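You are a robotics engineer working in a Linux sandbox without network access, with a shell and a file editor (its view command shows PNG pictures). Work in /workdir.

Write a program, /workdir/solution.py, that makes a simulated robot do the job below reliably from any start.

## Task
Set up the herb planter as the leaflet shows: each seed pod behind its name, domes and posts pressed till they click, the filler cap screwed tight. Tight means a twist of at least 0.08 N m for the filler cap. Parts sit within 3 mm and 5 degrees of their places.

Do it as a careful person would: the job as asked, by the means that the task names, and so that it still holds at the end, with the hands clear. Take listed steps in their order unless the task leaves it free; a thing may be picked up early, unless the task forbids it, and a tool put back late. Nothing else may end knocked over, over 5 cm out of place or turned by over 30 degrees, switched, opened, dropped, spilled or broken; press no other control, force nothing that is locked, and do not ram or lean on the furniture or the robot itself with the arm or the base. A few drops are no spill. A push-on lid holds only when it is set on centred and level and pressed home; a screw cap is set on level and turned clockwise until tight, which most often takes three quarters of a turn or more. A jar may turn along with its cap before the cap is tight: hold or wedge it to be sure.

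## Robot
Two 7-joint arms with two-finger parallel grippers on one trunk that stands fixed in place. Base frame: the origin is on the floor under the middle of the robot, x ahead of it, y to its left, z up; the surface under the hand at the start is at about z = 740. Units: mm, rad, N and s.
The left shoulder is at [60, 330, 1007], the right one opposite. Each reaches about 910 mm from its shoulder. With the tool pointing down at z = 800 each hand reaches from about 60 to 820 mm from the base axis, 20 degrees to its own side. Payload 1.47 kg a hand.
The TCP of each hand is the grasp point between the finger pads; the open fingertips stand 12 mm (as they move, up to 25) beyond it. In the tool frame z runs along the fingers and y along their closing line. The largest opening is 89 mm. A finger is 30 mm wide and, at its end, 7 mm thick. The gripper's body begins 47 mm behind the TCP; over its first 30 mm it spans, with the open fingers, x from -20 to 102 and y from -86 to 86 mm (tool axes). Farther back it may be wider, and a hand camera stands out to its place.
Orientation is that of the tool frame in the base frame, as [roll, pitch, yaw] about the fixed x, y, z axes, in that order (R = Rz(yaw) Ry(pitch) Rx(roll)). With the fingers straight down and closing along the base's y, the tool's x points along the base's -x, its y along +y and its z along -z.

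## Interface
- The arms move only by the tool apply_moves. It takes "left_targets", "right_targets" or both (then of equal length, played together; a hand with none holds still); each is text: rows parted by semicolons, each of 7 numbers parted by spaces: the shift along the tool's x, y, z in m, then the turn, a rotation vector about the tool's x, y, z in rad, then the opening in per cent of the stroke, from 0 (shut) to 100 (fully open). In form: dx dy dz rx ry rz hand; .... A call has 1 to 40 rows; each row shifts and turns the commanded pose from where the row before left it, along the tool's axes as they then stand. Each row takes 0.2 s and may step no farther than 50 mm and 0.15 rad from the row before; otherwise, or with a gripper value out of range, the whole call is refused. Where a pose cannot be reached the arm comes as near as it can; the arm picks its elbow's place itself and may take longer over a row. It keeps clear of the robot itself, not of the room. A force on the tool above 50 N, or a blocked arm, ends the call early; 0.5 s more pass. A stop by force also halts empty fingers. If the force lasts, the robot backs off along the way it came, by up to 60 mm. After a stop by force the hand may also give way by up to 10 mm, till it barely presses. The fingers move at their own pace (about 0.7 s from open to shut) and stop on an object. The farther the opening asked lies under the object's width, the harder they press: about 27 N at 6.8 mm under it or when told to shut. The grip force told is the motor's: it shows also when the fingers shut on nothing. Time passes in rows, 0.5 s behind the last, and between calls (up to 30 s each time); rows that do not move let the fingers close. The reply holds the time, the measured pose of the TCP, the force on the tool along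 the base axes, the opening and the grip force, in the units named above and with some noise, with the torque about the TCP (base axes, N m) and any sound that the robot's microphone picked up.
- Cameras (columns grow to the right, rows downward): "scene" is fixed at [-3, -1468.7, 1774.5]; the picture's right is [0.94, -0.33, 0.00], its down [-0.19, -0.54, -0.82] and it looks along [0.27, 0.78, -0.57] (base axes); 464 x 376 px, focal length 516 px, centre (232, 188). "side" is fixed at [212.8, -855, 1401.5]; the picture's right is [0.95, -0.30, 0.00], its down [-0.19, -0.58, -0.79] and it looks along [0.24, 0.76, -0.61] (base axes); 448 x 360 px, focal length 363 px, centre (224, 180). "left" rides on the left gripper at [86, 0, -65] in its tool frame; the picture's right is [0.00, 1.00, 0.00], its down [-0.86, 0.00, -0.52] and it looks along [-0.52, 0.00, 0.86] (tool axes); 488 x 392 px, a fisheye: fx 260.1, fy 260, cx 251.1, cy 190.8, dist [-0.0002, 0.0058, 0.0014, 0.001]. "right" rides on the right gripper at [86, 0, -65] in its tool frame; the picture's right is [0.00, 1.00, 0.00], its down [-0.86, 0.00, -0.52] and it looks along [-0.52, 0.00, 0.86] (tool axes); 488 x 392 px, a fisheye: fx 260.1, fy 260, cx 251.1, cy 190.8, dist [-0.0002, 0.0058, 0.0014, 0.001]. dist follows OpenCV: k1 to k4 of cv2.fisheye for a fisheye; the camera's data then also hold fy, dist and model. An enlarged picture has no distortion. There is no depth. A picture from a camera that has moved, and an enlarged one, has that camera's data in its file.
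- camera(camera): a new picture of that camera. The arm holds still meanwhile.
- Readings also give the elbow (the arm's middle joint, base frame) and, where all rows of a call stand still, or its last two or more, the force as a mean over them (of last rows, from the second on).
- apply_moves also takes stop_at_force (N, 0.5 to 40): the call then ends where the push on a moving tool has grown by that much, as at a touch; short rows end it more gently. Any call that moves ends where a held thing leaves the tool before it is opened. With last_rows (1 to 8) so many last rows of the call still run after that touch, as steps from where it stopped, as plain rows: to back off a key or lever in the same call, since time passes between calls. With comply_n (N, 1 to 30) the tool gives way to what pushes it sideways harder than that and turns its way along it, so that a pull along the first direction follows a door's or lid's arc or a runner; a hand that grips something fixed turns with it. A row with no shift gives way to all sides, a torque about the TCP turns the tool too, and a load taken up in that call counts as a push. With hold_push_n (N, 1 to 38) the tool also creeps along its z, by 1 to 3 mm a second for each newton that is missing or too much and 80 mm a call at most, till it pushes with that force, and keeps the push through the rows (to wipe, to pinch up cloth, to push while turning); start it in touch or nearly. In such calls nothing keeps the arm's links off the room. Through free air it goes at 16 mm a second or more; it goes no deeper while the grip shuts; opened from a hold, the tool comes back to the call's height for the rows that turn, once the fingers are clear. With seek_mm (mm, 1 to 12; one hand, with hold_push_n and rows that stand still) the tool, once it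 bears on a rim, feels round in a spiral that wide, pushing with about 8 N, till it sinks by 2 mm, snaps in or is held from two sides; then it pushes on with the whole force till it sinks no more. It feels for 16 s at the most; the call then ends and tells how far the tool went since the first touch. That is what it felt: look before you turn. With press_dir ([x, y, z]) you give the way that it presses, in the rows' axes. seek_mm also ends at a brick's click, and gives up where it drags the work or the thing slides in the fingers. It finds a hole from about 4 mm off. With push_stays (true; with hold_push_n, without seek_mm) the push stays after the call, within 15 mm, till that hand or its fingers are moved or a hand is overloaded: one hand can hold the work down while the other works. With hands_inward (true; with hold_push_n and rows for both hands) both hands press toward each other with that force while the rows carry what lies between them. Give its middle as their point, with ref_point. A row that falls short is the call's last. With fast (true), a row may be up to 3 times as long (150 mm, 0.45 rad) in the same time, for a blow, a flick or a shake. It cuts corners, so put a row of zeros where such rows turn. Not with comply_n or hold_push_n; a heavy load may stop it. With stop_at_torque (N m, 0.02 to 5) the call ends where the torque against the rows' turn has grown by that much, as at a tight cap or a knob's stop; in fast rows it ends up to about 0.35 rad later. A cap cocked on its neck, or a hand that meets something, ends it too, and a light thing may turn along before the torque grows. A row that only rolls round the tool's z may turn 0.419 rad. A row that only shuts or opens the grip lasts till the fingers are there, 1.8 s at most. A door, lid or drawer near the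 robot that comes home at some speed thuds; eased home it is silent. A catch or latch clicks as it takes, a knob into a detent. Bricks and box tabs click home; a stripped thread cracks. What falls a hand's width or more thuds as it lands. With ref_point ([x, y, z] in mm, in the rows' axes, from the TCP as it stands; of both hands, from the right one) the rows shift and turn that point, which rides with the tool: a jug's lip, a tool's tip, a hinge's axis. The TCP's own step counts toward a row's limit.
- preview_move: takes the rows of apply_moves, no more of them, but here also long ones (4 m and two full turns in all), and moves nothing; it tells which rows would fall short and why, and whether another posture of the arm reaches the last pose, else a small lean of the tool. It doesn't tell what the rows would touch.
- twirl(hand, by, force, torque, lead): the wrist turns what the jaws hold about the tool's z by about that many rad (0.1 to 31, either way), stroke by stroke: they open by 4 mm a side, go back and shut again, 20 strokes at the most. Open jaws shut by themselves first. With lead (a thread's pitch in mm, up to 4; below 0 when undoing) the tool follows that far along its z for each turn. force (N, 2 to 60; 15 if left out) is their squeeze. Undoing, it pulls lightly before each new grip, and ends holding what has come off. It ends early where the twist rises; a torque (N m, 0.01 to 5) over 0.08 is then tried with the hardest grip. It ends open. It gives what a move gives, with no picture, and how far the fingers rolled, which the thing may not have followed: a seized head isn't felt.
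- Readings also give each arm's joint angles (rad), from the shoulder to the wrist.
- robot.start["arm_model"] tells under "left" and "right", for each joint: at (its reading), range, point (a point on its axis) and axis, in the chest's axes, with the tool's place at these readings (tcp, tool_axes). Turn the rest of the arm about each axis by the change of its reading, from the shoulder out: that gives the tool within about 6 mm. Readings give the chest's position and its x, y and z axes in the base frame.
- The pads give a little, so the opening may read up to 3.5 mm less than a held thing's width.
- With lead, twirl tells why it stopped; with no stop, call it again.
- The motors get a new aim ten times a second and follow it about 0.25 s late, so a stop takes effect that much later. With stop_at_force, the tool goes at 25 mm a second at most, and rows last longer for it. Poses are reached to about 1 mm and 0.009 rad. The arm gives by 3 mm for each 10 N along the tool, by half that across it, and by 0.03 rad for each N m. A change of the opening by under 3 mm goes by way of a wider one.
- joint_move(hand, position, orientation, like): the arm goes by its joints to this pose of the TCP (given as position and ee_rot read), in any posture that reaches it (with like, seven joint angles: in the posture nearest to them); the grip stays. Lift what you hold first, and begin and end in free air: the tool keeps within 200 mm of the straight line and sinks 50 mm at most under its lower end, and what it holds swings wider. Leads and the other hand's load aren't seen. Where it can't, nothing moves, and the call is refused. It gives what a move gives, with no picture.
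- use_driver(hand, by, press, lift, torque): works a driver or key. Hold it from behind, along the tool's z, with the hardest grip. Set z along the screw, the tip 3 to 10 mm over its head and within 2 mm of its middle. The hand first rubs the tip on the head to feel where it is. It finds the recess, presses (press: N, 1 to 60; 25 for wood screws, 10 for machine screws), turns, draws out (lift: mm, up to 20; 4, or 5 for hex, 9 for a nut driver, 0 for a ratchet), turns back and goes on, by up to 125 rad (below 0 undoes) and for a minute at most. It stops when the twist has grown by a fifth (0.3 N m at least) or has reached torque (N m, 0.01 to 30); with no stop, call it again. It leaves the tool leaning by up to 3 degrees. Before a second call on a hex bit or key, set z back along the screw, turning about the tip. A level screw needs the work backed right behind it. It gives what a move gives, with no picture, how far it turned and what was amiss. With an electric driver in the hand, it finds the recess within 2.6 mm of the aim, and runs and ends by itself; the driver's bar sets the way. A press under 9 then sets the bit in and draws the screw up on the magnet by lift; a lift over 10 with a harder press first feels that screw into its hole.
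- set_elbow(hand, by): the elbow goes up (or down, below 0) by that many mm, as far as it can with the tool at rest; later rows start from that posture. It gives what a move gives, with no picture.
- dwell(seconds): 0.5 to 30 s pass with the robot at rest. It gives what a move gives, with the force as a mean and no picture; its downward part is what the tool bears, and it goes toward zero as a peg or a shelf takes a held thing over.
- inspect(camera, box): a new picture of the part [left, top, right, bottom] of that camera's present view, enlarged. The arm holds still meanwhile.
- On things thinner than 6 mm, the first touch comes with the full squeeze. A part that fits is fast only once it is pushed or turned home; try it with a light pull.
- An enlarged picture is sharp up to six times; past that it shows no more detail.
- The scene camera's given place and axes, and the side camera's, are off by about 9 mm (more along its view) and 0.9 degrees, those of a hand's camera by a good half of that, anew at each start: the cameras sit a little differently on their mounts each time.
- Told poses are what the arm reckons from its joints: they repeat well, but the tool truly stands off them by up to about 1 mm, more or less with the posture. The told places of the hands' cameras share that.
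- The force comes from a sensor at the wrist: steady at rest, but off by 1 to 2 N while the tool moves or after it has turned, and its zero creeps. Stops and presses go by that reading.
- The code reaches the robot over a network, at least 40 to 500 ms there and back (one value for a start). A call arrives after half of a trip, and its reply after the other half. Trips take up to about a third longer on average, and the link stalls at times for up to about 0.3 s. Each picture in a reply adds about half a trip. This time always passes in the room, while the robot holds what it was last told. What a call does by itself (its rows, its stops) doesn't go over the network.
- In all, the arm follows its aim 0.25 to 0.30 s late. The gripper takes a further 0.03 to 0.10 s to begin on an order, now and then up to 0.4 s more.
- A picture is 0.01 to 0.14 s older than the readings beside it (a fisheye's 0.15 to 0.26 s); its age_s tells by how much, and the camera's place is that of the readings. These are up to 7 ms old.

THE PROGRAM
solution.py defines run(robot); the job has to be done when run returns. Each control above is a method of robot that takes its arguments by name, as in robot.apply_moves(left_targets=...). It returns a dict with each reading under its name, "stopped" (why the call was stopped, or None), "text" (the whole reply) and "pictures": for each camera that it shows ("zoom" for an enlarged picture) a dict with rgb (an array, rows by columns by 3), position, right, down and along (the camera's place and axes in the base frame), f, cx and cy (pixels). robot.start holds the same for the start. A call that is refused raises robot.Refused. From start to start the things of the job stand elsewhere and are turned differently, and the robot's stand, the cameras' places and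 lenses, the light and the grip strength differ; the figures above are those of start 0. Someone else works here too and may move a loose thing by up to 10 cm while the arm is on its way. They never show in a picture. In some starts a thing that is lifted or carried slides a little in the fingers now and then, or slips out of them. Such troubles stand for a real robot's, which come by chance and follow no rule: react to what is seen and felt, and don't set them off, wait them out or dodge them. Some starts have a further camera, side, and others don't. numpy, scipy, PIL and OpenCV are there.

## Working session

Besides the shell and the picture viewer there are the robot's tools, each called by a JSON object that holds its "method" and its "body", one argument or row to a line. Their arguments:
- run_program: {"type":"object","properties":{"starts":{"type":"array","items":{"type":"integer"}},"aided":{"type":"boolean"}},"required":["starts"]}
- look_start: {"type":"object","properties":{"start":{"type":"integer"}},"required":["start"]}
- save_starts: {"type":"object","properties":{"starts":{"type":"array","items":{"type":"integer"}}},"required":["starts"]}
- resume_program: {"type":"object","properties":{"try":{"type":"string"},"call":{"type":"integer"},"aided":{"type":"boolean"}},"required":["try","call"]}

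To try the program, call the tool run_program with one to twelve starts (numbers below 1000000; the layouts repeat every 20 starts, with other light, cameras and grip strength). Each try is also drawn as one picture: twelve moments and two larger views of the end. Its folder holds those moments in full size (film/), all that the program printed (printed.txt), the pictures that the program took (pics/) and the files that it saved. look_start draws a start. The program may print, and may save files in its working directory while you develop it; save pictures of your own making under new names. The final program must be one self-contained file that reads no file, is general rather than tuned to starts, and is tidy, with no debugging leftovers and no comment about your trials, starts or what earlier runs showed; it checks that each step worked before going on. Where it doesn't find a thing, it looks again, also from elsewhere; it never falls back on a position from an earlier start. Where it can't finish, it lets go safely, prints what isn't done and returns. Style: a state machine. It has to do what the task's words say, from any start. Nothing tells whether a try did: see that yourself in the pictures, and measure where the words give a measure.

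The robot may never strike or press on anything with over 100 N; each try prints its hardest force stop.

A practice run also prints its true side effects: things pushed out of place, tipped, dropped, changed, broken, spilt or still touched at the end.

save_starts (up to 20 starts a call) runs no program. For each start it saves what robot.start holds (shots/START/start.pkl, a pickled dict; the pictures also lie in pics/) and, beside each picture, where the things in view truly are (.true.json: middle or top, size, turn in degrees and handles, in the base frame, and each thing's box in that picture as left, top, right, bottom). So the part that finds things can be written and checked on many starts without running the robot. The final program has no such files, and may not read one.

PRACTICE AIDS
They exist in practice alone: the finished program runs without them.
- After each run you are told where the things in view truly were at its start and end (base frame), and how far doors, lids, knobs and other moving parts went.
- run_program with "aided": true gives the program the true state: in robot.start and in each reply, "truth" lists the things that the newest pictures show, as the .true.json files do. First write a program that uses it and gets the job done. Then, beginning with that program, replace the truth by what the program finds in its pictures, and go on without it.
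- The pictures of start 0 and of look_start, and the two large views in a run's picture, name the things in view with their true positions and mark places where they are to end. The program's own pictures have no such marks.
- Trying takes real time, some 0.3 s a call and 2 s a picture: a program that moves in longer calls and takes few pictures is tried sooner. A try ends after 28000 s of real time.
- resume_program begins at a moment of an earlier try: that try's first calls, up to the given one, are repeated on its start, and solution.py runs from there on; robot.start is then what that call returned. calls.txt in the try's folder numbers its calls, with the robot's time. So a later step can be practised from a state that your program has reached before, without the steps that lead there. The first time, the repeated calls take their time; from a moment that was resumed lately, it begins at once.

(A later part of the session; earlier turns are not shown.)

```bash
cd /workdir/dev && cat src/d_scene.py
```

```text
# ---------------------------------------------------------------- the table

STOCK = [("deck", DECK, 1), ("lamp bar", BAR, 1), ("leaflet", LEAFLET, 1), ("stand", STAND, 1), ("post", POST, 2),
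         *((herb + " pod", PODS[herb], 1) for herb in HERBS), ("net pot", POT, 5), ("filler cap", CAP, 1), ("dome", DOME, 5)]


class Scene:
    """What stands where: the tank, the parts seated in it, and the loose things around it."""

    def __init__(self, tank):
        self.tank = Thing("tank", TANK, tank)
        self.table = tank[2, 3]
        self.seated, self.loose = [], []

    def things(self, without=None):
        return [thing for thing in (self.tank, *self.seated, *self.loose) if thing is not without]

    def named(self, name):
        return [thing for thing in self.loose if thing.name == name]

    def missing(self):
        """The things that are neither seated nor known to be on the table: name, shape and how many."""
        names = [thing.name for thing in self.things()]
        return [(name, shape, count - names.count(name)) for name, shape, count in STOCK if names.count(name) < count]

    def blockers(self, thing=None, extra=()):
        """What may hide a thing."""
        return [other for other in (*self.things(thing), *extra) if other.shape is not DOME]

    def witnesses(self, views, thing):
        """The nearest few pictures that show a good part of a thing."""
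        def share(view):
            points = thing.shape.edges(place(inverse(thing.pose), view.eye), 0.02)[0]
            return view.sees(place(thing.pose, points), self.blockers(thing)).mean() if len(points) else 0.0

        return sorted((view for view in views if share(view) > 0.4),
                      key=lambda view: np.linalg.norm(view.eye - thing.position))[:4]

    def holder(self, thing):
        """The stand, if the thing is a post in it."""
        stands = self.named("stand") if thing.shape is POST and tilt(thing.pose) < 0.05 else []
        return next((stand for stand in stands if np.linalg.norm(stand.position - thing.position) < 40), None)

    def move(self, thing, pose):
        """Puts a thing at a pose, along with what is joined to it."""
        assembly = [self.tank, *self.seated]
        joined = assembly if thing in assembly else [thing, *(post for post in self.loose if self.holder(post) is thing)]
        motion = pose @ inverse(thing.pose)
        for other in joined:
            other.pose = motion @ other.pose

    def fit(self, views, thing, freedoms, extra=()):
        return fit_outline(views, thing.shape, thing.pose, freedoms, self.blockers(thing, extra))

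    def follow(self, views, guide, extra=()):
        """Corrects the planter's place by the little that one of its parts is seen to be off."""
        fit = self.fit(views, guide, [Freedom(X, 4, 2.0), Freedom(Y, 4, 2.0)], extra)
        if fit.quality < 0.45:
            raise Trouble(f"the {guide.name} is not where it was")
        self.move(guide, fit.pose)

    def locate_tank(self, views, extra=()):
        """Finds the tank again, wherever it stands."""
        tank, before, fits = self.tank, self.tank.pose, []
        for guess in (before, *itertools.islice(candidates(views, TANK, self.table, extra), 2)):
            self.move(tank, guess)
            fits.append(self.fit(views, tank, resting(TANK, guess, 14, 1.0), extra))
        best = max(fits, key=lambda fit: fit.quality)
        moved = np.abs(place(best.pose, TANK.points) - place(before, TANK.points)).max() > 2
        self.move(tank, best.pose if moved and best.quality > 0.55 else before)
        if best.quality <= 0.55:
            raise Trouble("the tank cannot be made out")

    def overlaps(self, thing):
        """Whether a standing thing would be inside another one."""
        low = thing.shape.low * 0.6 if thing.shape is not LEAFLET else np.array([0, -150, 0])
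        points = place(thing.pose, np.linspace(low * Y, -low * Y, 9))
        for other in self.things(thing):
            local = place(inverse(other.pose), points)[:, :2]
            if ((local > other.shape.low[:2] - 3) & (local < other.shape.high[:2] + 3)).all(1).any():
                return True
        return False

    def search(self, views, name, shape, count):
        """Adds the `count` likeliest things of a shape that stand upright where they are kept."""
        if shape is POST:
            posts = (Thing(name, POST, stand.pose @ frame((0, y, 4))) for stand in self.named("stand") for y in STAND_YS)
            self.loose += [post for post in posts if self.fit(views, post, resting(POST, post.pose, 2)).quality > 0.35
                           and all(np.linalg.norm(post.position - other.position) > 8 for other in self.loose)][:count]
            return
        rated = []
        guesses = (Thing(name, shape, pose) for pose in candidates(views, shape, self.table, self.blockers()))
        for thing in itertools.islice((thing for thing in guesses if not self.overlaps(thing)), count + 3):
            witnesses = self.witnesses(views, thing)
            for search in (45, 45) if shape is LEAFLET else (8,) if shape.round else (14,):
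                fit = self.fit(witnesses, thing, resting(shape, thing.pose, search))
                thing.pose = fit.pose
            rated.append((fit.quality - 0.2 / max(len(witnesses), 1), thing))
        for rating, thing in sorted(rated, key=lambda entry: -entry[0]):
            if rating > 0.35 and count and not self.overlaps(thing):
                self.loose.append(thing)
                count -= 1

    def review(self, views):
        """Forgets the loose things that the pictures no longer show in their places."""
        def gone(thing):
            witnesses = self.witnesses(views, thing)
            freedoms = [Freedom(X, 0, 1.5), Freedom(Y, 0, 1.5)]
            return witnesses and self.fit(witnesses, thing, freedoms).quality < (0.2 if thing.shape is LEAFLET else 0.4)

        self.loose = [thing for thing in self.loose if not gone(thing)]

    def sightings(self, views, shape):
        """Spots with a shape's colour that nothing known accounts for, the likeliest first."""
        grid = plan_grid(5.0, self.table + np.array([9, 28, 52, 78, 100]))
        seen = presence(views, grid, shape.pieces[0].colour, self.blockers())
        size = max(1.3, shape.radius / 22)
        score = gaussian_filter(seen, (size, size, 0)) - gaussian_filter(seen, (4 + 2 * size, 4 + 2 * size, 0))
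        score *= gaussian_filter(bareness(views, grid[:, :, :1] - 9 * Z, ()), (12, 12, 0)) > 0.25
        while score.max() > 0.05:
            spot = grid[np.unravel_index(score.argmax(), score.shape)]
            yield spot
            score[np.linalg.norm((grid - spot)[..., :2], axis=-1) < 12 + shape.radius] = 0

    def identify(self, views, name, shape, spot, guesses=()):
        """The thing of a shape that close pictures show at a spot, however it lies; None if they show none."""
        blockers, fits = self.blockers(), []
        for pose in (*guesses, *rough_poses(views, shape, spot, self.table, blockers)):
            for search in (5, 2):
                fit = fit_outline(views, shape, pose, tumbling(shape, pose, search), blockers)
                pose = fit.pose
            fits.append(fit)
        best = max(fits, key=lambda fit: fit.support)
        thing = Thing(name, shape, best.pose)
        if best.quality < 0.5 or any(np.linalg.norm(other.middle - thing.middle) < 12 for other in self.things()
                                     if other.shape is shape):
            return None
        if tilt(thing.pose) < 0.1 and abs(thing.corners[:, 2].max() - self.table - shape.height) < 3:
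            thing.pose = frame((*thing.middle[:2], self.table), Z * heading(thing.pose))
        elif shape.round:
            thing.pose = thing.pose @ frame(turn=Z * math.atan2(thing.pose[2, 1], thing.pose[2, 0]))
        return thing

    def free_spots(self, views, radius):
        """Points of the table that are bare for some way around."""
        grid = plan_grid(10.0, [self.table])
        bare = np.uint8(bareness(views, grid, ())[..., 0] > 0.6)
        return grid[10 * cv2.distanceTransform(bare, cv2.DIST_L2, 5) > radius][:, 0]

    def read_tags(self, views):
        """The herbs whose names stand on the tank's front, from left to right."""
        votes = np.zeros((len(SLOT_YS), len(HERBS)))
        for view in views:
            if place(inverse(self.tank.pose), view.eye)[0] < TANK.low[0] - 40:
                for slot, middle in enumerate(SLOT_YS):
                    spots = place(self.tank.pose, [(TANK.low[0], middle + y, TAG_HEIGHT + z)
                                                   for y in range(-20, 21, 2) for z in range(-10, 11, 2)])
                    tones = view.sample(view.tones, view.pixels(spots)[None])[0]
                    votes[slot] += [(likeness(tones, herb) * view.sees(spots)).mean() for herb in HERBS]
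        slots, herbs = linear_sum_assignment(-votes)
        if votes[slots, herbs].min() < 0.04:
            raise Trouble("the names on the tank cannot be made out")
        return [HERBS[herb] for herb in herbs]
```

```bash
cd /workdir/dev && sed -n 28,100p src/b_vision.py
```

```text
    strength = np.linalg.norm((np.float32(COLOURS[colour][:3]) @ TO_TONE)[1:])
    return soft_step((from_table - from_colour) / 0.05) * soft_step((0.08 + 0.3 * strength - from_colour) / 0.05)


def is_bare(tones):
    """Whether tones show the table."""
    return (np.linalg.norm(tones[..., 1:], axis=-1) < 0.07 * tones[..., 0]) & (np.abs(tones[..., 0] - 1.05) < 0.45)


class View:
    """A picture with its camera's pose. Tones are brightness and two tints, relative to the table's colour."""

    def __init__(self, picture, tool, mount, width):
        self.lens = picture
        self.tool, self.width = tool, width
        self.fisheye = picture.get("model") == "fisheye"
        self.focal = np.array([picture["f"], picture.get("fy", picture["f"])])
        self.centre = np.array([picture["cx"], picture["cy"]]) - 0.5
        self.rgb = picture["rgb"].astype(np.float32)
        self.size = np.array(self.rgb.shape[1::-1])
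        self.tones = None
        pieces = gripper_shape(round(width)).pieces
        self.hand = Thing("hand", Shape(pieces[:1] + pieces[4:]), tool)
        self.mount(mount)

    def mount(self, mount):
        self.pose = self.tool @ mount
        self.eye = self.pose[:3, 3]

    def balance(self, table_colour):
        self.tones = (self.rgb / np.float32(table_colour)) @ TO_TONE

    def pixels(self, points):
        seen = (points - self.eye) @ self.pose[:3, :3]
        across, depth = seen[..., :2], seen[..., 2:]
        if not self.fisheye:
            return self.centre + self.focal * across / np.maximum(depth, 1e-3)
        radius = np.linalg.norm(across, axis=-1, keepdims=True) + 1e-9
        angle = np.arctan2(radius, depth)
        bent = angle * np.polyval([*self.lens["dist"][::-1], 1], angle ** 2)
        return self.centre + self.focal * across * bent / radius

    def contains(self, pixels, border=3):
        inside = ((pixels > border) & (pixels < self.size - 1 - border)).all(-1)
        return inside & (np.linalg.norm((pixels - self.centre) / self.focal, axis=-1) < 1.05) if self.fisheye else inside

    def sample(self, image, pixels):
        grid = np.float32(pixels).reshape(pixels.shape[0], -1, 2)
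        values = cv2.remap(image, grid, None, cv2.INTER_CUBIC, borderMode=cv2.BORDER_REPLICATE)
        return values.reshape(pixels.shape[:-1] + image.shape[2:])

    def sees(self, points, blockers=()):
        """Whether points lie in the picture with neither the hand nor one of the blockers before them."""
        seen = self.contains(self.pixels(points))
        things = (self.hand, *blockers)
        towards = np.array([thing.middle for thing in things]) - self.eye
        nearest = (towards ** 2).sum(1) - ((unit(points - self.eye) @ towards.T) ** 2).max(0, initial=0)
        for thing in (thing for thing, gap in zip(things, nearest) if gap < thing.shape.radius ** 2):
            back = inverse(thing.pose)
            for piece in thing.shape.pieces:
                seen[seen] = piece.entry(place(back, self.eye), place(back, points[seen])) > 0.995
        return seen


class Edges:
    """Edge points of a model, and how well the picture shows an edge at each offset across them."""

    def __init__(self, view, edges, pose, reach, blockers=None):
        points, tangents, outward, colours = edges
        points, tangents, outward = place(pose, points), tangents @ pose[:3, :3].T, outward @ pose[:3, :3].T
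        size = np.linalg.norm(points - view.eye, axis=1) / view.focal[0]
        seen = view.contains(view.pixels(points))
        if blockers is not None:
```

```bash
cd /workdir/dev && cat src/e_plan.py
```

```text
# ---------------------------------------------------------------- jobs and grips

@dataclass(frozen=True)
class Kind:
    """How a kind of part is held and seated. Heights count from the part's underside."""
    width: float        # between the fingers
    tips: float         # height of the fingertips
    hold: float         # height of the middle of the grip
    seat: float         # height of the underside above the table, once it is seated
    entry: float        # how far it sinks into or over what takes it
    low_width: float    # the same for a second grip, which leaves the first one free for the other hand
    low_hold: float
    sinks: bool = False     # the fingertips must stay above what takes it, and it drops the last of the way
    clicks: bool = False
    leans: tuple = (0.0, 0.15, -0.15, 0.3, -0.3, 0.45)

    @property
    def fastens(self):
        return self.clicks or self is CAP_KIND


CAP_KIND = Kind(33.6, 3.5, 10.0, 60.5, 10.5, 33.6, -1.0, leans=(0.0,))
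DECK_KIND = Kind(58.0, 7.5, 12.5, 54.0, 6.0, 58.0, -1.0, leans=(0.0,))
POT_KIND = Kind(46.6, 35.0, 43.5, 27.6, 42.4, 30.0, 13.0, sinks=True)
POD_KIND = Kind(26.7, 49.0, 56.0, 30.5, 51.0, 25.0, 20.0, sinks=True)
DOME_KIND = Kind(46.6, 8.0, 18.0, 73.0, 8.5, 46.6, 12.0, clicks=True)
POST_KIND = Kind(16.0, 132.0, 148.0, 32.0, 28.0, 16.0, 80.0, clicks=True)
BAR_KIND = Kind(48.0, 4.0, 13.0, 196.0, 14.0, 48.0, 1.0)

SPARE = 14.0        # how much wider than a part the fingers open
HOVER = 68.0        # a lift that takes the fingers or a part over the loose parts
TURNS = np.radians(np.arange(0, 360, 15))


@dataclass(eq=False)
class Job:
    """A part and its spot: in the axes of the part of the job `base`, or else of the tank."""
    name: str
    kind: Kind
    spot: tuple
    base: "Job" = None
    part: Thing = None
    fastened: bool = False


def list_jobs(herbs):
    deck = Job("deck", DECK_KIND, (TROUGH_X, 0))
    pots = [Job("net pot", POT_KIND, (0, y), deck) for y in SLOT_YS]
    pods = [Job(herb + " pod", POD_KIND, (0, 0), pot) for herb, pot in zip(herbs, pots)]
    domes = [Job("dome", DOME_KIND, (0, 0), pot) for pot in pots]
    posts = [Job("post", POST_KIND, (TROUGH_X, y)) for y in POST_YS]
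    return [Job("filler cap", CAP_KIND, NECK), deck, *pots, *pods, *domes, *posts, Job("lamp bar", BAR_KIND, (TROUGH_X, 0))]


@dataclass
class Plan:
    """A way to take a part. Grips are poses of a hand in the part's axes.

    The part goes straight to its seat; or through the other hand, which takes it by `next_grip`; or first `aside`.
    """
    merit: float
    job: Job
    arm: Arm
    part: Thing
    grip: np.ndarray
    width: float
    next_grip: np.ndarray = None
    aside: bool = False


def grip_pose(kind, yaw, lean):
    tips = kind.tips + (0 if kind.sinks else 16 * abs(math.sin(lean)))
    return hand_pose((0, 0, kind.hold), yaw, lean) @ frame(Z * ((kind.hold - tips) / math.cos(lean) - fingertip(kind.width)))


def lowest_tip(pose, width):
    return place(pose, [(x, y * (width / 2 + 7.5), fingertip(width)) for x in (-16, 16) for y in (-1, 1)])[:, 2].min()


def drop_height(kind, grip):
    """The last of a part's way down, which is left to its weight because the fingers have no room."""
    return max(kind.entry + 2 - lowest_tip(grip, kind.width), 0) if kind.sinks else 0.0


def comfort(arm, pose, width, points):
    """How well a hand can work at a pose and rise from it."""
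    raised = shifted(pose, Z * HOVER)
    if not (arm.reaches(pose) and arm.reaches(raised)):
        return -np.inf
    room = arm.clearance(pose, width + SPARE, points)
    span, roll, _ = arm.posture(raised)
    return min(room, 12) - 8 * max(3 - room, 0) - 0.1 * max(span - 590, 0) - 0.5 * roll ** 2 - 10 * (math.pi - tilt(pose))


class Planner:
    """Works out which hand takes a part, and how."""

    def __init__(self, scene, arms):
        self.scene, self.arms = scene, arms

    def base(self, job):
        return job.base.part if job.base else self.scene.tank

    def seat(self, job, turn=0.0):
        tank = self.scene.tank
        x, y, _ = place(self.base(job).pose, (*job.spot, 0))
        return frame((x, y, tank.position[2] + job.kind.seat), Z * (heading(tank.pose) + turn))

    def is_seated(self, job, part):
        corners = place(inverse(self.seat(job)), part.corners)
        off = np.abs([corners.min(0) - part.shape.low, corners.max(0) - part.shape.high])
        return tilt(part.pose) < 0.09 and off.max() < 3.5

    def level(self, job, part):
        """A seated part's pose, rid of any error in its height and tilt."""
        return frame((*part.middle[:2], self.seat(job)[2, 3]), Z * (heading(self.scene.tank.pose)
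                     + wrap(2 * (heading(part.pose) - heading(self.scene.tank.pose))) / 2 * (not part.shape.round)))

    def under(self, jobs, part):
        """The job on whose seat a part already stands, if there is one."""
        for job in jobs:
            off = part.position - self.seat(job)[:3, 3]
            if job.name == part.name and tilt(part.pose) < 0.1 and np.hypot(*off[:2]) < 3 and off[2] < job.kind.entry - 1:
                return job
        return None

    def seatings(self, job, part, arm, grip):
        """The turns at the seat that a hand may choose for a part held by a grip, and their merits."""
        kind = job.kind
        near = surface_points(thing for thing in self.scene.things(part) if kind not in (CAP_KIND, DECK_KIND)
                              and not (kind.sinks and thing is self.base(job)))
        turns = TURNS - hand_yaw(grip) if part.shape.round else np.array([0, math.pi])
        poses = [shifted(self.seat(job, turn), Z * drop_height(kind, grip)) @ grip for turn in turns]
        across = 3 * np.abs(np.sin(turns + hand_yaw(grip))) * (kind is not CAP_KIND)
        return turns, across + [comfort(arm, pose, kind.width, near) for pose in poses]

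    def direct(self, job, part, arm):
        """Plans that take a more or less upright part straight to its seat."""
        kind, near = job.kind, surface_points(self.scene.things(part))
        for lean in kind.leans if tilt(part.pose) < 0.9 else ():
            grips = [grip_pose(kind, yaw, lean) for yaw in (TURNS if part.shape.round else TURNS[[6, 18]])]
            merits = [comfort(arm, part.pose @ grip, kind.width, near) - 60 * abs((part.pose @ grip)[2, 1]) for grip in grips]
            if max(merits) > -np.inf:
                giving = self.seatings(job, part, arm, grips[0])[1].max()
                yield from (Plan(merit + giving, job, arm, part, grip, kind.width) for merit, grip in zip(merits, grips))
                if max(merits) + giving > 18 - 20 * abs(lean):
                    return

    def from_above(self, part, arm, width, hold, turns):
        """Grips of a part that lies any way, with their merits. The fingers shut on the point at height `hold`."""
        near = surface_points(self.scene.things(part))
        for turn, lean in itertools.product(turns, TURNS):
            grip = frame(Z * hold, turn) @ frame(turn=Y * lean) @ frame(Z * (9 - fingertip(width)))
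            pose = part.pose @ grip
            back = max(self.scene.table + 2.5 - lowest_tip(pose, width), 0) / max(-pose[2, 2], 0.1)
            grip, pose = grip @ frame(-Z * back), pose @ frame(-Z * back)
            if pose[2, 2] < -0.8 and abs(pose[2, 1]) < 0.3 and back < 5.5 and box_distance(
                    place(inverse(grip), part.shape.surface), gripper_boxes(min(width + SPARE, STROKE))) > 2:
                merit = comfort(arm, pose, width, near) - 30 * abs(pose[2, 1])
                if merit > -np.inf:
                    yield merit, grip

    def indirect(self, job, part, arm):
        """Plans that hand a part over to the other hand, or that first move it to a better spot."""
        kind, taker = job.kind, next(other for other in self.arms if other is not arm)
        yaws = TURNS if part.shape.round else TURNS[[6, 18]]
        grips = sorted(self.from_above(part, arm, kind.low_width, kind.low_hold, yaws[:, None] * Z), key=lambda way: -way[0])
        giving = self.seatings(job, part, taker, grip_pose(kind, yaws[0], 0))[1].max()
        for merit, grip in grips[:8]:
            yield Plan(merit - 50, job, arm, part, grip, kind.low_width, aside=True)
            if giving > -np.inf and (next_grip := self.next_grip(kind, part, arm, taker, grip)) is not None:
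                yield Plan(merit + min(giving, 0) - 15, job, arm, part, grip, kind.low_width, next_grip)
        if part.shape.round and part.shape.height < STROKE - SPARE:
            by_its_ends = TURNS[[6, 18], None] * X
            for merit, grip in self.from_above(part, arm, part.shape.height, part.shape.height / 2, by_its_ends):
                yield Plan(merit - 55, job, arm, part, grip, part.shape.height, aside=True)

    @staticmethod
    def offered(arm, grip, height=1020.0):
        """The pose of a part that a hand holds out level toward the other hand."""
        poses = [hand_pose((440, 0, height), arm.sign * lean, lean) @ inverse(grip) for lean in (math.pi / 2, -math.pi / 2)]
        return poses[1] if poses[1][2, 2] > poses[0][2, 2] + 0.3 else poses[0]

    def next_grip(self, kind, part, giver, taker, grip):
        """The grip by which the taker can best take a part from the giver, if there is one."""
        hand = place(grip, gripper_shape(round(kind.low_width) + 10).surface)
        hand = np.vstack([hand, place(grip, gripper_shape(round(kind.low_width)).surface)])
        offered, rated = self.offered(giver, grip), []
        for yaw, rise in itertools.product(TURNS if part.shape.round else TURNS[[6, 18]], (0, 5)):
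            next_grip = shifted(grip_pose(kind, yaw, 0), Z * rise)
            pose = offered @ next_grip
            if taker.reaches(pose) and pose[2, 2] < 0.3 and taker.sign * pose[1, 2] < 0.35:
                gap = box_distance(place(inverse(next_grip), hand), gripper_boxes(kind.width) + gripper_boxes(kind.width + SPARE))
                if gap > 2.5:
                    rated.append((min(gap, 8) - rise - taker.posture(pose)[1] ** 2, next_grip))
        return max(rated, key=lambda way: way[0])[1] if rated else None

    def plans(self, job, part):
        found = [plan for arm in self.arms for plan in self.direct(job, part, arm) if plan.merit > -np.inf]
        if max((plan.merit for plan in found), default=-np.inf) < -15:
            found += [plan for arm in self.arms for plan in self.indirect(job, part, arm)]
        return found

    def free_pose(self, plan, views):
        """A pose on the bare table, near the planter, in which a held part may be put down as it lay."""
        arm, part, near = plan.arm, plan.part, surface_points(self.scene.things())
        wanted = (420, 0.3 * self.seat(plan.job)[1, 3], 0)
        for room in (35, 15):
            spots = sorted(self.scene.free_spots(views, room + 20), key=lambda spot: np.linalg.norm(spot - wanted))
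            for spot, turn in itertools.product(spots[::3], TURNS[::2]):
                pose = turned(part.pose, Z * turn, part.middle)
                pose = shifted(pose, spot - (*part.middle[:2], part.corners[:, 2].min()))
                hand = pose @ inverse(arm.load.pose)
                if (comfort(arm, hand, plan.width, near[:0]) > 3 and arm.clearance(hand, plan.width + SPARE, near, arm.load) > room):
                    return pose
        raise Trouble("there is no room to put it down")
```

```bash
cd /workdir/dev && cat src/f_job.py
```

```text
# ---------------------------------------------------------------- the state machine

CAP_TORQUE, CAP_LEAD = 0.13, 2.5
PATIENCE = 8        # setbacks that one part may have


class Planter:
    """Each state is a method that returns the next one, or raises Trouble."""

    def __init__(self, robot):
        self.arms = [Arm(robot, side) for side in HANDS]
        self.random = np.random.default_rng(0)
        self.scene = self.planner = self.plan = None
        self.jobs, self.views = [], []
        self.turn = 0.0
        self.setbacks = 0

    def run(self):
        state = self.calibrate
        while state:
            try:
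                state = state()
            except (Trouble, ValueError) as trouble:
                print(f"{state.__name__}{f' ({self.plan.job.name})' if self.plan else ''}: {trouble}")
                self.setbacks += 1
                state = self.recover if self.setbacks <= PATIENCE else self.give_up

    # ---- moving and looking

    def other(self, arm):
        return next(other for other in self.arms if other is not arm)

    def obstacles(self, arm):
        other = self.other(arm)
        return surface_points((self.scene.things() if self.scene else []) + (other.things() if other.load else []))

    def go(self, arm, goal):
        """Sends a hand to a pose. The other one gets out of its way, unless it holds a part."""
        other = self.other(arm)
        if not other.load:
            other.park(self.obstacles(other))
        if arm.twisted:
            arm.park(self.obstacles(arm))
        arm.travel(goal, self.obstacles(arm))

    def raised(self, arm, goal):
        """The pose, lifted as far as it must be for the hand to be well clear."""
        points = self.obstacles(arm)
        while arm.clearance(arm.within_reach(goal), STROKE, points, arm.load) < 25 and goal[2, 3] < 1180:
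            goal = shifted(goal, Z * 15)
        return goal

    def look(self, arm, point, yaw, elevation, distance, radius=None):
        """A picture of a point, or an enlarged one of a radius about it; from a different side after each setback."""
        yaw += 0.25 * math.sin(2.4 * self.setbacks)
        arm.opening = STROKE
        self.go(arm, self.raised(arm, arm.aimed(np.asarray(point, float), arm.sign * yaw, math.radians(elevation), distance)))
        return arm.view(radius and point + radius * BALL)

    def look_aside(self, arm, tank):
        """Pictures of the table on a hand's side of the tank."""
        return [self.look(arm, (x, tank[1, 3] + arm.sign * 330, 770), yaw, 85, 380) for x, yaw in ((640, 3.14), (420, 1.57))]

    def look_round(self, spot, shape):
        """Enlarged pictures of a spot from all sides."""
        arm = max(self.arms, key=lambda arm: arm.sign * spot[1])
        return [self.look(arm, spot, yaw, 52, 220 + shape.radius, shape.radius + 25) for yaw in (0.4, 1.9, 3.4, 4.8)]

    def look_on(self, radius=None):
        """Pictures that the free hand takes of its end of the tank, and of what the other holds over it."""
        arm = self.other(self.plan.arm)
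        point = place(self.scene.tank.pose, (TROUGH_X, arm.sign * 120, 0.5 * self.plan.job.kind.seat + 40))
        return [self.look(arm, point, yaw, 48, 330, radius) for yaw in (4.4, 5.4)]

    def hand_for_seat(self, height):
        """The hand's pose that holds the part at a height above its seat."""
        return shifted(self.planner.seat(self.plan.job, self.turn), Z * height) @ inverse(self.plan.arm.load.pose)

    def height(self):
        """How far the held part is above its seat."""
        return self.plan.arm.pose[2, 3] - self.hand_for_seat(0)[2, 3]

    def due(self):
        """The jobs of the present step, which may be done in any order."""
        return [job for job in self.jobs if job.kind is self.jobs[0].kind]

    def tick_off(self, job, part):
        job.part = part
        self.scene.seated.append(part)
        self.jobs.remove(job)
        self.plan, self.setbacks = None, 0

    # ---- states: taking stock

    def calibrate(self):
        """Finds the tank, and from several sides of it how each hand's camera is mounted."""
        first = self.arms[self.setbacks % 2]
        view = self.look(first, (520, first.sign * 60, 770), 0.3, 63, 430)
        fits = [fit_outline([view], TANK, guess, resting(TANK, guess, 14, 10.0))
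                for guess in itertools.islice(candidates([view], TANK, first.table, ()), 3)]
        if max((fit.quality for fit in fits), default=0) < 0.3:
            raise Trouble("the tank is not in view")
        tank, self.views = max(fits, key=lambda fit: fit.quality).pose, []
        for arm in (first, self.other(first)):
            views = [self.look(arm, place(tank, (0, arm.sign * 60, 50)), yaw, elevation, 330)
                     for yaw, elevation in ((0.35, 55), (1.57, 80), (3.14, 80), (4.71, 70))]
            mount, tank, quality = calibrate(views, arm.mount, tank)
            if quality < 0.8:
                raise Trouble("the pictures of the tank do not agree")
            arm.mount, arm.table = mount, tank[2, 3]
            self.views += views + self.look_aside(arm, tank)
        scene = Scene(tank)
        self.jobs = list_jobs(scene.read_tags(self.views))
        self.scene, self.planner = scene, Planner(scene, self.arms)
        for name, shape, count in scene.missing():
            scene.search(self.views, name, shape, count)
        return self.hunt

    def scan(self):
        """Takes new pictures of the whole table with both hands, and drops from the list what has gone."""
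        scene, self.views, self.plan = self.scene, [], None
        for arm in sorted(self.arms, key=lambda arm: abs(arm.pose[1, 3])):
            self.views += [self.look(arm, place(scene.tank.pose, (x, arm.sign * 80, 30)), yaw, 80, 380)
                           for x, yaw in ((-80, 1.2), (80, 3.14))] + self.look_aside(arm, scene.tank.pose)
        scene.locate_tank(self.views)
        scene.review(self.views)
        for name, shape, count in scene.missing():
            if shape in (LEAFLET, STAND, POST):
                scene.search(self.views, name, shape, count)
        return self.hunt

    def hunt(self):
        """Looks closely at the spots where missing parts may have got to."""
        scene = self.scene
        for name, shape, count in scene.missing():
            if shape in (LEAFLET, STAND):
                continue
            seats = [job.part for job in self.jobs if job.name == name and job.part]
            sightings = itertools.islice(scene.sightings(self.views, shape), count + 2)
            for spot in itertools.chain((part.middle for part in seats), sightings):
                guesses = [part.pose for part in seats if np.linalg.norm(part.middle - spot) < 20]
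                if thing := scene.identify(self.look_round(spot, shape), name, shape, spot, guesses):
                    scene.loose.append(thing)
                    count -= 1
                    if not count:
                        break
        for job in self.due():
            for part in scene.named(job.name):
                if job in self.jobs and job.fastened == job.kind.fastens and self.planner.is_seated(job, part):
                    scene.loose.remove(part)
                    self.tick_off(job, Thing(part.name, part.shape, self.planner.level(job, part)))
        return self.choose

    def choose(self):
        """Picks the part, the hand and the grip that suit best. A part that lies on the planter goes first."""
        if not self.jobs:
            return self.finish
        jobs = {job.name: job for job in reversed(self.due())}
        parts = [(job, part) for job in jobs.values() for part in self.scene.named(job.name)]
        if not parts:
            raise Trouble("not found: " + ", ".join(jobs))
        plans = [plan for job, part in parts for plan in self.planner.plans(self.planner.under(self.due(), part) or job, part)]
        if not plans:
            raise Trouble("no hand can take: " + ", ".join(jobs))
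        self.plan = max(plans, key=lambda plan: plan.merit + self.setbacks * self.random.normal()
                        + 60 * (plan.part.corners[:, 2].min() > self.scene.table + 15))
        return self.find

    # ---- states: one part

    def find(self):
        """Hovers over the part and measures where it is."""
        plan = self.plan
        plan.arm.opening = plan.width + SPARE
        self.go(plan.arm, withdrawn(plan.part.pose @ plan.grip, HOVER))
        guide = self.scene.holder(plan.part) or plan.part
        fit = self.scene.fit([plan.arm.view(guide.middle + (guide.shape.radius + 6) * BALL)], guide,
                             resting(guide.shape, guide.pose, 6, 0.3))
        if fit.quality < 0.45:
            raise Trouble("it is not where it was")
        self.scene.move(guide, fit.pose)
        return self.pick

    def pick(self):
        """Lowers the fingers round the part, shuts them and lifts it."""
        plan, arm, part = self.plan, self.plan.arm, self.plan.part
        goal = part.pose @ plan.grip
        above = withdrawn(goal, np.clip(part.corners[:, 2].max() - lowest_tip(goal, plan.width) + 4, 12, 55))
        arm.ease(above, 8)
        arm.settle(above)
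        arm.ease(goal)
        self.close_on(arm, part, plan.width)
        self.scene.loose.remove(part)
        if plan.job.kind.fastens and self.planner.under([plan.job], part):
            self.turn = heading(part.pose) - heading(self.scene.tank.pose)
            return self.press if plan.job.kind.clicks else self.screw
        if stopped := arm.slide(shifted(arm.aim, Z * HOVER), 17):
            raise Trouble(stopped)
        return self.carry

    @staticmethod
    def close_on(arm, part, width):
        arm.grip(0)
        if not arm.holds(width):
            raise Trouble(f"the fingers shut to {arm.width:.0f} mm")
        arm.load = Thing(part.name, part.shape, inverse(arm.pose) @ part.pose)
        arm.load.pose[1, 3] -= arm.load.middle[1]

    def carry(self):
        """Takes the part to just over its seat, unless it must change hands or places first."""
        plan, arm = self.plan, self.plan.arm
        if plan.next_grip is not None and not plan.aside:
            return self.offer
        turns, merits = self.planner.seatings(plan.job, plan.part, arm, inverse(arm.load.pose))
        if plan.aside or merits.max() == -np.inf:
            return self.set_aside
        swings = [arm.swing(arm.pose, self.planner.seat(plan.job, turn) @ inverse(arm.load.pose)) for turn in turns]
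        self.turn = turns[np.argmax(merits - 0.7 * np.abs(swings))]
        self.go(arm, self.hand_for_seat(plan.job.kind.entry + 28))
        return self.align if plan.part.shape.round else self.watch

    def align(self):
        """Measures a small part, and what takes it, with the camera of the hand that holds it."""
        arm, job = self.plan.arm, self.plan.job
        arm.measure_load()
        mouth = place(self.planner.seat(job), Z * job.kind.entry)
        self.scene.follow([arm.view(mouth + 45 * BALL)], self.planner.base(job), [arm.held])
        return self.approach

    def watch(self):
        """A long part hides the tank from the hand that holds it, so the other hand measures both."""
        arm = self.plan.arm
        arm.measure_load()
        views = self.look_on(radius=125)
        body, part = arm.things()
        self.scene.follow(views, self.scene.tank, (body, part))
        across, along, up = part.pose[:3, :3].T
        freedoms = [Freedom(across, 0, 1.0), Freedom(along, 8, 6.0), Freedom(up, 4, 3.0), Freedom(across, 0.04, 0.03, part.middle)]
        fit = self.scene.fit(views, part, freedoms, [body])
        if fit.quality < 0.45:
            raise Trouble("the other hand cannot make it out")
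        arm.load.pose = inverse(arm.pose) @ fit.pose
        return self.approach

    def approach(self):
        kind = self.plan.job.kind
        self.plan.arm.settle(self.hand_for_seat(kind.entry + 3), 10)
        return self.screw if kind is CAP_KIND else self.press if kind.clicks else self.lower

    def lower(self):
        arm = self.plan.arm
        drop = drop_height(self.plan.job.kind, inverse(arm.load.pose))
        stopped = arm.slide(self.hand_for_seat(drop or -2.5), 3, rest=1, stop_at_force=5)
        if not arm.holds(self.plan.width):
            raise Trouble(stopped)
        if self.height() > drop + 3:
            raise Trouble("it caught on the way down")
        return self.release

    def press(self):
        arm = self.plan.arm
        arm.heard = ""
        for depth, force in ((10, 25), (14, 38)):
            stopped = arm.slide(self.hand_for_seat(-depth), 1.5, rest=1, stop_at_force=force)
            if "snap" in arm.heard or "click" in arm.heard:
                self.plan.job.fastened = True
                return self.release
            if not arm.holds(self.plan.width):
                raise Trouble(stopped)
            if self.height() > 4:
                raise Trouble("it caught on the way down")
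        raise Trouble("it did not click")

    def screw(self):
        """Sets the cap on the neck, grips it squarely if it has slid, and turns it tight."""
        arm, job = self.plan.arm, self.plan.job
        arm.slide(self.hand_for_seat(-2), 1.5, rest=1, stop_at_force=4)
        if self.height() > 8 or not arm.holds(job.kind.width):
            raise Trouble("it caught on the neck")
        grip = inverse(arm.load.pose)
        square = grip_pose(job.kind, hand_yaw(grip), 0)
        if np.abs(place(grip, 30 * BALL) - place(square, 30 * BALL)).max() > 1.8:
            cap, arm.load = arm.held, None
            arm.grip(job.kind.width + 10)
            arm.ease(cap.pose @ square, 2)
            self.close_on(arm, cap, job.kind.width)
            arm.slide(self.hand_for_seat(-2), 1.5, rest=1, stop_at_force=4)
        for _ in range(3):
            stopped = arm.call("twirl", hand=arm.side, by=20, force=15, torque=CAP_TORQUE, lead=CAP_LEAD)
            arm.track()
            if stopped and "torque asked" in stopped:
                if self.height() < 3:
                    job.fastened = True
                    return self.release
                break
        arm.call("twirl", hand=arm.side, by=-16, force=25, lead=-CAP_LEAD)
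        raise Trouble("it does not get tight")

    def release(self):
        arm, job = self.plan.arm, self.plan.job
        arm.grip(self.plan.width + 10)
        job.part, arm.load = Thing(job.name, arm.load.shape, self.planner.seat(job)), None
        arm.slide(shifted(arm.aim, Z * HOVER), 17, rest=2)
        return self.check

    def check(self):
        """Looks whether the part sits in its place."""
        job, part = self.plan.job, self.plan.job.part
        freedoms = [Freedom(X, 2, 1.0), Freedom(Y, 2, 1.0), Freedom(Z, 8, 5.0)]
        if not part.shape.round:
            freedoms += [Freedom(Z, 0, 0.01, part.middle), Freedom(part.pose[:3, 0], 0.04, 0.03, part.middle)]
        fit = self.scene.fit([self.plan.arm.view(part.middle + (part.shape.radius + 5) * BALL)], part, freedoms)
        seen = Thing(part.name, part.shape, fit.pose)
        if fit.quality < 0.4 or not self.planner.is_seated(job, seen):
            raise Trouble("it is not seen to sit in its place")
        if part.shape is DECK:
            part.pose = self.planner.level(job, seen)
        self.tick_off(job, part)
        return self.choose

    # ---- states: a part that does not stand upright, or is out of the right hand's reach

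    def offer(self):
        """Holds the part out to the other hand."""
        arm = self.plan.arm
        self.go(arm, self.raised(arm, self.planner.offered(arm, self.plan.grip) @ self.plan.grip))
        arm.measure_load()
        return self.take_over

    def take_over(self):
        """The other hand takes the part by its top."""
        plan, giver, taker = self.plan, self.plan.arm, self.other(self.plan.arm)
        width, (body, part) = plan.job.kind.width, giver.things()
        taker.opening = width + SPARE
        self.go(taker, part.pose @ shifted(plan.next_grip, Z * HOVER))
        view = taker.view(part.middle + (part.shape.radius + 5) * BALL)
        fit = fit_outline([view], part.shape, part.pose, [Freedom(axis, 3, 1.5) for axis in (X, Y, Z)], [body])
        if fit.quality < 0.35:
            raise Trouble("the other hand cannot make it out")
        part.pose = fit.pose
        taker.settle(part.pose @ shifted(plan.next_grip, Z * 50))
        taker.ease(part.pose @ plan.next_grip)
        self.close_on(taker, part, width)
        giver.load, part.pose = None, np.eye(4)
        self.plan = Plan(0.0, plan.job, taker, part, plan.next_grip, width)
        giver.grip(plan.width + 10)
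        giver.slide(giver.aim @ frame(-Z * HOVER), 17)
        return self.carry

    def put_down(self):
        arm = self.plan.arm
        goal = self.planner.free_pose(self.plan, self.views) @ inverse(arm.load.pose)
        self.go(arm, shifted(goal, Z * HOVER))
        arm.slide(shifted(goal, -Z), 4, rest=1, stop_at_force=4)
        arm.grip(self.plan.width + 10)
        arm.load = None
        arm.slide(shifted(arm.aim, Z * HOVER), 17)

    def set_aside(self):
        """Puts the part on a free spot, to be taken anew."""
        self.put_down()
        self.setbacks += 1
        return self.scan if self.setbacks <= PATIENCE else self.give_up

    # ---- states: setbacks and the end

    def back_off(self):
        """Takes the hands a little way back from the work; a hand that holds nothing opens first."""
        for arm in self.arms:
            arm.call("dwell", seconds=1.0)
            arm.track()
            if arm.load and not arm.holds(self.plan.width):
                arm.load = None
        for arm in sorted(self.arms, key=lambda arm: bool(arm.load)) if self.plan else ():
            if arm.load:
                arm.slide(arm.within_reach(shifted(arm.aim, Z * 45)), 10, stop_at_force=15)
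            elif not arm.parked:
                arm.grip(max(arm.width + 8, self.plan.width + 10))
                arm.slide(arm.within_reach(arm.aim @ frame(-Z * HOVER)), 10, stop_at_force=15)

    def recover(self):
        """Goes on with the part that is still held, or else from a new look at the table."""
        self.back_off()
        if not (self.plan and self.plan.arm.load):
            if self.plan and self.plan.part in self.scene.loose:
                self.scene.loose.remove(self.plan.part)
            self.plan = None
            return self.scan if self.scene else self.calibrate
        if self.setbacks % 4 == 0:
            self.plan.aside = True
        elif self.plan.next_grip is None and not self.plan.aside:
            self.scene.locate_tank(self.look_on(), self.plan.arm.things())
        return self.carry

    def give_up(self):
        """Lets go of what is held, takes the hands away and tells what is left to do."""
        for step in (self.back_off, lambda: self.plan and self.plan.arm.load and self.put_down(), self.park):
            with suppress(Trouble, ValueError):
                step()
        print("Not done:", ", ".join(job.name for job in self.jobs) or "everything")
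        return None

    def park(self):
        for arm in sorted(self.arms, key=lambda arm: bool(arm.load)):
            arm.park(self.obstacles(arm))

    def finish(self):
        self.park()
        print("The planter is set up.")
        return None


def run(robot):
    Planter(robot).run()
```

```bash
cd /workdir/dev && cat hook.py mk.sh replay.py f.py calls.py h1.py h2.py tools.py; ls /workdir /workdir/runs; nproc
```

```text
class _Rec:
    def __init__(self, robot, resume):
        import pickle
        self._r = robot; self.Refused = robot.Refused
        self.old = pickle.load(open('/workdir/runs/%s/log.pkl' % resume[0], 'rb'))[:resume[1] + 1] if resume else [('start', {}, robot.start)]
        self.start = self.old[0][2]; self.log = [self.old[0]]
    def __getattr__(self, name):
        def f(**k):
            if len(self.log) < len(self.old):
                n, a, r = self.old[len(self.log)]
                assert n == name, ('replay mismatch', len(self.log), n, name)
                self.log.append((n, a, r))
                if len(self.log) == len(self.old): print('--- live')
                if isinstance(r, str): raise self.Refused(r)
                return r
            try:
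                r = getattr(self._r, name)(**k)
            except self.Refused as e:
                self.log.append((name, k, str(e))); raise
            self.log.append((name, k, r))
            return r
        return f

_run = run
_print = print
def run(robot):
    import pickle, time
    global print
    rec = _Rec(robot, RESUME); t = time.time()
    def print(*a):
        import sys, traceback
        _print(len(rec.log) - 1, ' '.join(map(str, a))[:110])
        if isinstance(sys.exc_info()[1], ValueError): _print(traceback.format_exc()[-500:])
    try:
        _run(rec)
    finally:
        _print('real', round(time.time() - t), 'cpu', round(time.process_time()), 'calls', len(rec.log))
        pickle.dump(rec.log, open('log.pkl', 'wb'))
cd /workdir/dev; cat src/*.py hook.py > ../solution.py
if [ -n "$1" ]; then echo "RESUME = ('$1', $2)" >> ../solution.py; else echo "RESUME = None" >> ../solution.py; fi
python -m py_compile ../solution.py
from tools import *
import types,os
class End(Exception): pass
def rundir(key): return sorted(glob.glob(f'/workdir/runs/*{key}*'))[-1] if not os.path.isdir(f'/workdir/runs/{key}') else f'/workdir/runs/{key}'
class Fake:
    class Refused(Exception): pass
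    def __init__(s,key,upto=None):
        s.dir=rundir(key); s.log=pickle.load(open(s.dir+'/log.pkl','rb')); s.start=s.log[0][2]; s.k=0; s.upto=upto or len(s.log)-1
    def __getattr__(s,name):
        def f(**k):
            if s.k>=s.upto: raise End()
            s.k+=1; n,a,r=s.log[s.k]
            if n!=name: print('MISMATCH at',s.k,n,name); raise End()
            if isinstance(r,str): raise s.Refused(r)
            return r
        return f
def module(key,current=False):
    if current: return main
    src=open(rundir(key)+'/solution.py').read().split('class _Rec')[0]
    m=types.ModuleType('sol'); sys.modules['sol']=m; exec(compile(src,rundir(key)+'/solution.py','exec'),m.__dict__); return m
def replay(key,upto=None,current=False,patch=None):
    m=module(key,current); R=Fake(key,upto); fits=[]; views=[]
    fo=m.fit_outline
    def spy(V,shape,guess,fr,blockers=()):
        f=fo(V,shape,guess,fr,blockers); fits.append(dict(k=R.k,views=V,shape=shape,guess=guess,fr=fr,fit=f,blockers=[m.Thing(b.name,b.shape,b.pose.copy()) for b in blockers],who=[sys._getframe(d).f_code.co_name for d in (1,2,3)])); return f
    m.fit_outline=spy; vw=m.Arm.view
    def spyv(self,*a,**k):
        v=vw(self,*a,**k); v.k=R.k; views.append(v); return v
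    m.Arm.view=spyv
    P=m.Planter(R)
    if patch: patch(m,R,P)
    try: P.run()
    except (End,TypeError): pass
    m.fit_outline=fo; m.Arm.view=vw
    return m,R,P,fits,views
def shapename(m,sh):
    for n,v in m.__dict__.items():
        if v is sh: return n
    for n,v in m.PODS.items():
        if v is sh: return n
    return '?'
def showfit(m,F,scale=2,crop=True,view=0):
    v=F['views'][view]; f=F['fit']; sh=F['shape']
    im=cv2.resize(v.lens['rgb'],None,fx=scale,fy=scale,interpolation=cv2.INTER_CUBIC); im=np.uint8(255*(im/255.)**.7)
    e=m.Edges(v,sh.edges(place(inverse(f.pose),v.eye),3/v.focal[0]),f.pose,3,F['blockers'])
    if len(e.points)>=8:
        o,w=e.nearest(1.5)
        for p,oo,ww in zip(e.pixels,o,w): cv2.circle(im,tuple(np.int32((p+.5)*scale*4-2)),4,(0,255,0) if ww>.25 and abs(oo)<1 else (255,0,255),-1,cv2.LINE_AA,2)
        if crop:
            lo=np.maximum(np.int32((e.pixels.min(0)-20)*scale),0); hi=np.int32((e.pixels.max(0)+20)*scale); im=im[lo[1]:hi[1],lo[0]:hi[0]].copy()
    cv2.putText(im,'%d %s %.2f'%(F['k'],who(F),f.quality),(3,14),0,.45,(255,255,0),1,cv2.LINE_AA)
    return im
def who(F): return F['who'][0] if F['who'][0] not in('fit','<genexpr>') else F['who'][1]
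def delta(F):
    f=F['fit']; g=F['guess']; c=F['shape'].middle
    return 'd',(place(f.pose,c)-place(g,c)).round(1),'r',(1000*(g[:3,:3]@turn_between(g,f.pose))).round(0)
def listfits(m,fits,k0=0,k1=1e9,names=None):
    for i,F in enumerate(fits):
        if k0<=F['k']<=k1 and (not names or who(F) in names): f=F['fit']; print('k',F['k'],who(F),shapename(m,F['shape']),'q %.2f n %d'%(f.quality,f.count),*delta(F))
def cached(key,upto=None):
    import io,contextlib
    fn=rundir(key)+'/fits.pkl'; m=module(key)
    if os.path.exists(fn):
        d=pickle.load(open(fn,'rb'))
        for F in d: F['shape']=getattr(m,F['sn']) if F['sn'] not in m.PODS else m.PODS[F['sn']]
        return m,d
    with contextlib.redirect_stdout(io.StringIO()): m,R,P,fits,views=replay(key)
    for F in fits: F['sn']=shapename(m,F['shape'])
    pickle.dump(fits,open(fn,'wb')); return m,fits
# f.py RUN k0 k1 [names] [show]
from replay import *
m,fits=cached(sys.argv[1]); k0,k1=int(sys.argv[2]),int(sys.argv[3]); names=sys.argv[4].split(',') if len(sys.argv)>4 and sys.argv[4]!='-' else None
listfits(m,fits,k0,k1,names)
if len(sys.argv)>5:
    ims=[cv2.resize(showfit(m,F,2,False,v),None,fx=.45,fy=.45,interpolation=cv2.INTER_AREA) for F in fits if k0<=F['k']<=k1 and (not names or who(F) in names) for v in range(min(len(F['views']),int(sys.argv[5])))]
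    save(ims,4)
from replay import *
R=Fake(sys.argv[1]); k0,k1=int(sys.argv[2]),int(sys.argv[3])
for k,(n,a,r) in enumerate(R.log):
    if not k0<=k<=k1: continue
    if isinstance(r,str): print(k,n,'REFUSED',r); continue
    if n in('camera','inspect'): print(k,n,a); continue
    h=a.get('hand') or ('left' if 'left_targets' in a else 'right'); rows=a.get(h+'_targets','')
    extra=[l for l in r['text'].split('\n') if not l.startswith(('left','right','chest','time','stopped'))]
    print(k,n[:6],h[0],'t%.0f'%r['time'],rows.count(';')+1,{q:w for q,w in a.items() if 'targets' not in q and q!='hand'} or '',r[h+'_position'],r[h+'_ee_rot'],'w',r[h+'_gripper_width'],'g',r[h+'_grasp_force'],'F',r[h+'_ft_force'],'Tz',r[h+'_wrist_torque'][2],(r['stopped'] or '')[:75],extra or '')
from replay import *
import io,contextlib,time
def convert(m,P):
    SH={n:s for n,s,c in STOCK}
    sc=Scene(P.scene.tank.pose); sc.seated=[Thing(t.name,SH[t.name],t.pose) for t in P.scene.seated]; sc.loose=[Thing(t.name,SH[t.name],t.pose) for t in P.scene.loose]
    vs=[]
    for v in P.views:
        w=View(v.lens,v.tool,inverse(v.tool)@v.pose,v.width); w.tones=v.tones; vs.append(w)
    return sc,vs
if __name__=='__main__':
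    with contextlib.redirect_stdout(io.StringIO()): m,R,P,fits,views=replay('013_start7',204)
    sc,vs=convert(m,P); pickle.dump((sc.tank.pose,[(t.name,t.pose) for t in sc.seated],[(t.name,t.pose) for t in sc.loose],[(v.lens,v.tool,v.pose,v.width,v.tones) for v in vs]),open('h1.pkl','wb'))
    print(sc.missing(),[(t.name,t.position) for t in sc.named('net pot')])
    t=time.time(); n=len(sc.loose); sc.review(vs); print('review',n,len(sc.loose),time.time()-t,sc.missing())
    for name,shape,c in sc.missing():
        t=time.time(); sp=list(itertools.islice(sc.sightings(vs,shape),3)); print(name,sp,time.time()-t)
        if sp:
            t=time.time(); near=sorted(vs,key=lambda v:np.linalg.norm(v.eye-sp[0]))[:5]; th=sc.identify(near,name,shape,sp[0]); print(th and th.pose,time.time()-t)
            save([draw(v,[(shape,th.pose,'')]) for v in near[:4]],2)
from tools import *
import time
SH={n:s for n,s,c in STOCK}
T,se,lo,V=pickle.load(open('h1.pkl','rb')); sc=Scene(T); sc.seated=[Thing(n,SH[n],p) for n,p in se]; sc.loose=[Thing(n,SH[n],p) for n,p in lo]
vs=[]
for lens,tool,pose,w,tones in V: v=View(lens,tool,inverse(tool)@pose,w); v.tones=tones; vs.append(v)
sp=np.array([455,290,749.]); near=sorted(vs,key=lambda v:np.linalg.norm(v.eye-sp))[:4]
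t=time.time(); R=rough_poses(near,POT,sp,sc.table,sc.blockers()); print(time.time()-t)
for pose in R:
    a=pose[:3,2]
    for s in (5,2): f=fit_outline(near,POT,pose,tumbling(POT,pose,s),sc.blockers()); pose=f.pose
    print(a,'%.2f'%f.quality,f.count,pose[:3,2],pose[:3,3])
print(time.time()-t)
print([ (near[0].sample(near[0].tones,near[0].pixels(place(frame((440,300,755)),[[d,d,0] for d in range(-12,13,4)]))[None]))])
import sys, pickle, json, glob, importlib, numpy as np, cv2
src=''.join(open(f).read() for f in sorted(glob.glob('/workdir/dev/src/*.py')))
open('/workdir/dev/main.py','w').write(src)
sys.path.insert(0,'/workdir/dev')
from main import *
import main
np.set_printoptions(suppress=True,linewidth=200,precision=2)
def toolpose(r,h):
    T=np.eye(4);T[:3,:3]=Rotation.from_euler('xyz',r[h+'_ee_rot']).as_matrix();T[:3,3]=r[h+'_position'];return T
def campose(c):
    T=np.eye(4);T[:3,:3]=Rotation.from_matrix(np.array([c['right'],c['down'],c['along']]).T).as_matrix();T[:3,3]=c['position'];return T
def tabcol(v):
    g=np.stack(np.meshgrid(np.arange(300,700,12.),np.arange(-550,450,12.),[740.]),-1).reshape(-1,3)
    g=g[v.sees(g)]; c=v.sample(v.rgb,v.pixels(g)[None])[0]
    green=c[:,1]/(c[:,0]+c[:,2]+10); lo,hi=np.percentile(green,[50,90])
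    return np.median(c[(green>=lo)&(green<=hi)],0)
def draw(v,items,scale=2,img=None):
    im=cv2.resize(v.lens['rgb'],None,fx=scale,fy=scale,interpolation=cv2.INTER_CUBIC) if img is None else img
    for shape,pose,label in items:
        e=shape.edges(place(inverse(pose),v.eye),3/v.focal[0]); px=v.pixels(place(pose,e[0]))
        for p in px[v.contains(px)]: cv2.circle(im,tuple(np.int32((p+.5)*scale*4-2)),2,(255,0,255),-1,cv2.LINE_AA,2)
        c=(v.pixels(pose[:3,3])*scale).astype(int); cv2.putText(im,label,tuple(c),0,.45,(255,255,0),1,cv2.LINE_AA)
    return im
def save(ims,cols,f='/workdir/dev/v.png'):
    H=max(i.shape[0] for i in ims);W=max(i.shape[1] for i in ims)
    ims=[np.pad(i,((0,H-i.shape[0]),(0,W-i.shape[1]),(0,0))) for i in ims]; ims+=[ims[0]*0]*(-len(ims)%cols)
    cv2.imwrite(f,np.vstack([np.hstack(ims[r:r+cols]) for r in range(0,len(ims),cols)])[...,::-1])
/workdir:
__pycache__
dev
pics
runs
shots
solution.py
start0

/workdir/runs:
002_start1
003_start0
004_start0
005_start0
006_start0
007_start0
007_start14
007_start18
007_start4
007_start5
007_start9
008_start0
009_start0
010_start0
011_start0
012_start0
013_start0
013_start1
013_start2
013_start3
013_start6
013_start7
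014_start6
015_start6
016_start1
016_start10
016_start11
016_start2
016_start7
016_start8
2
```

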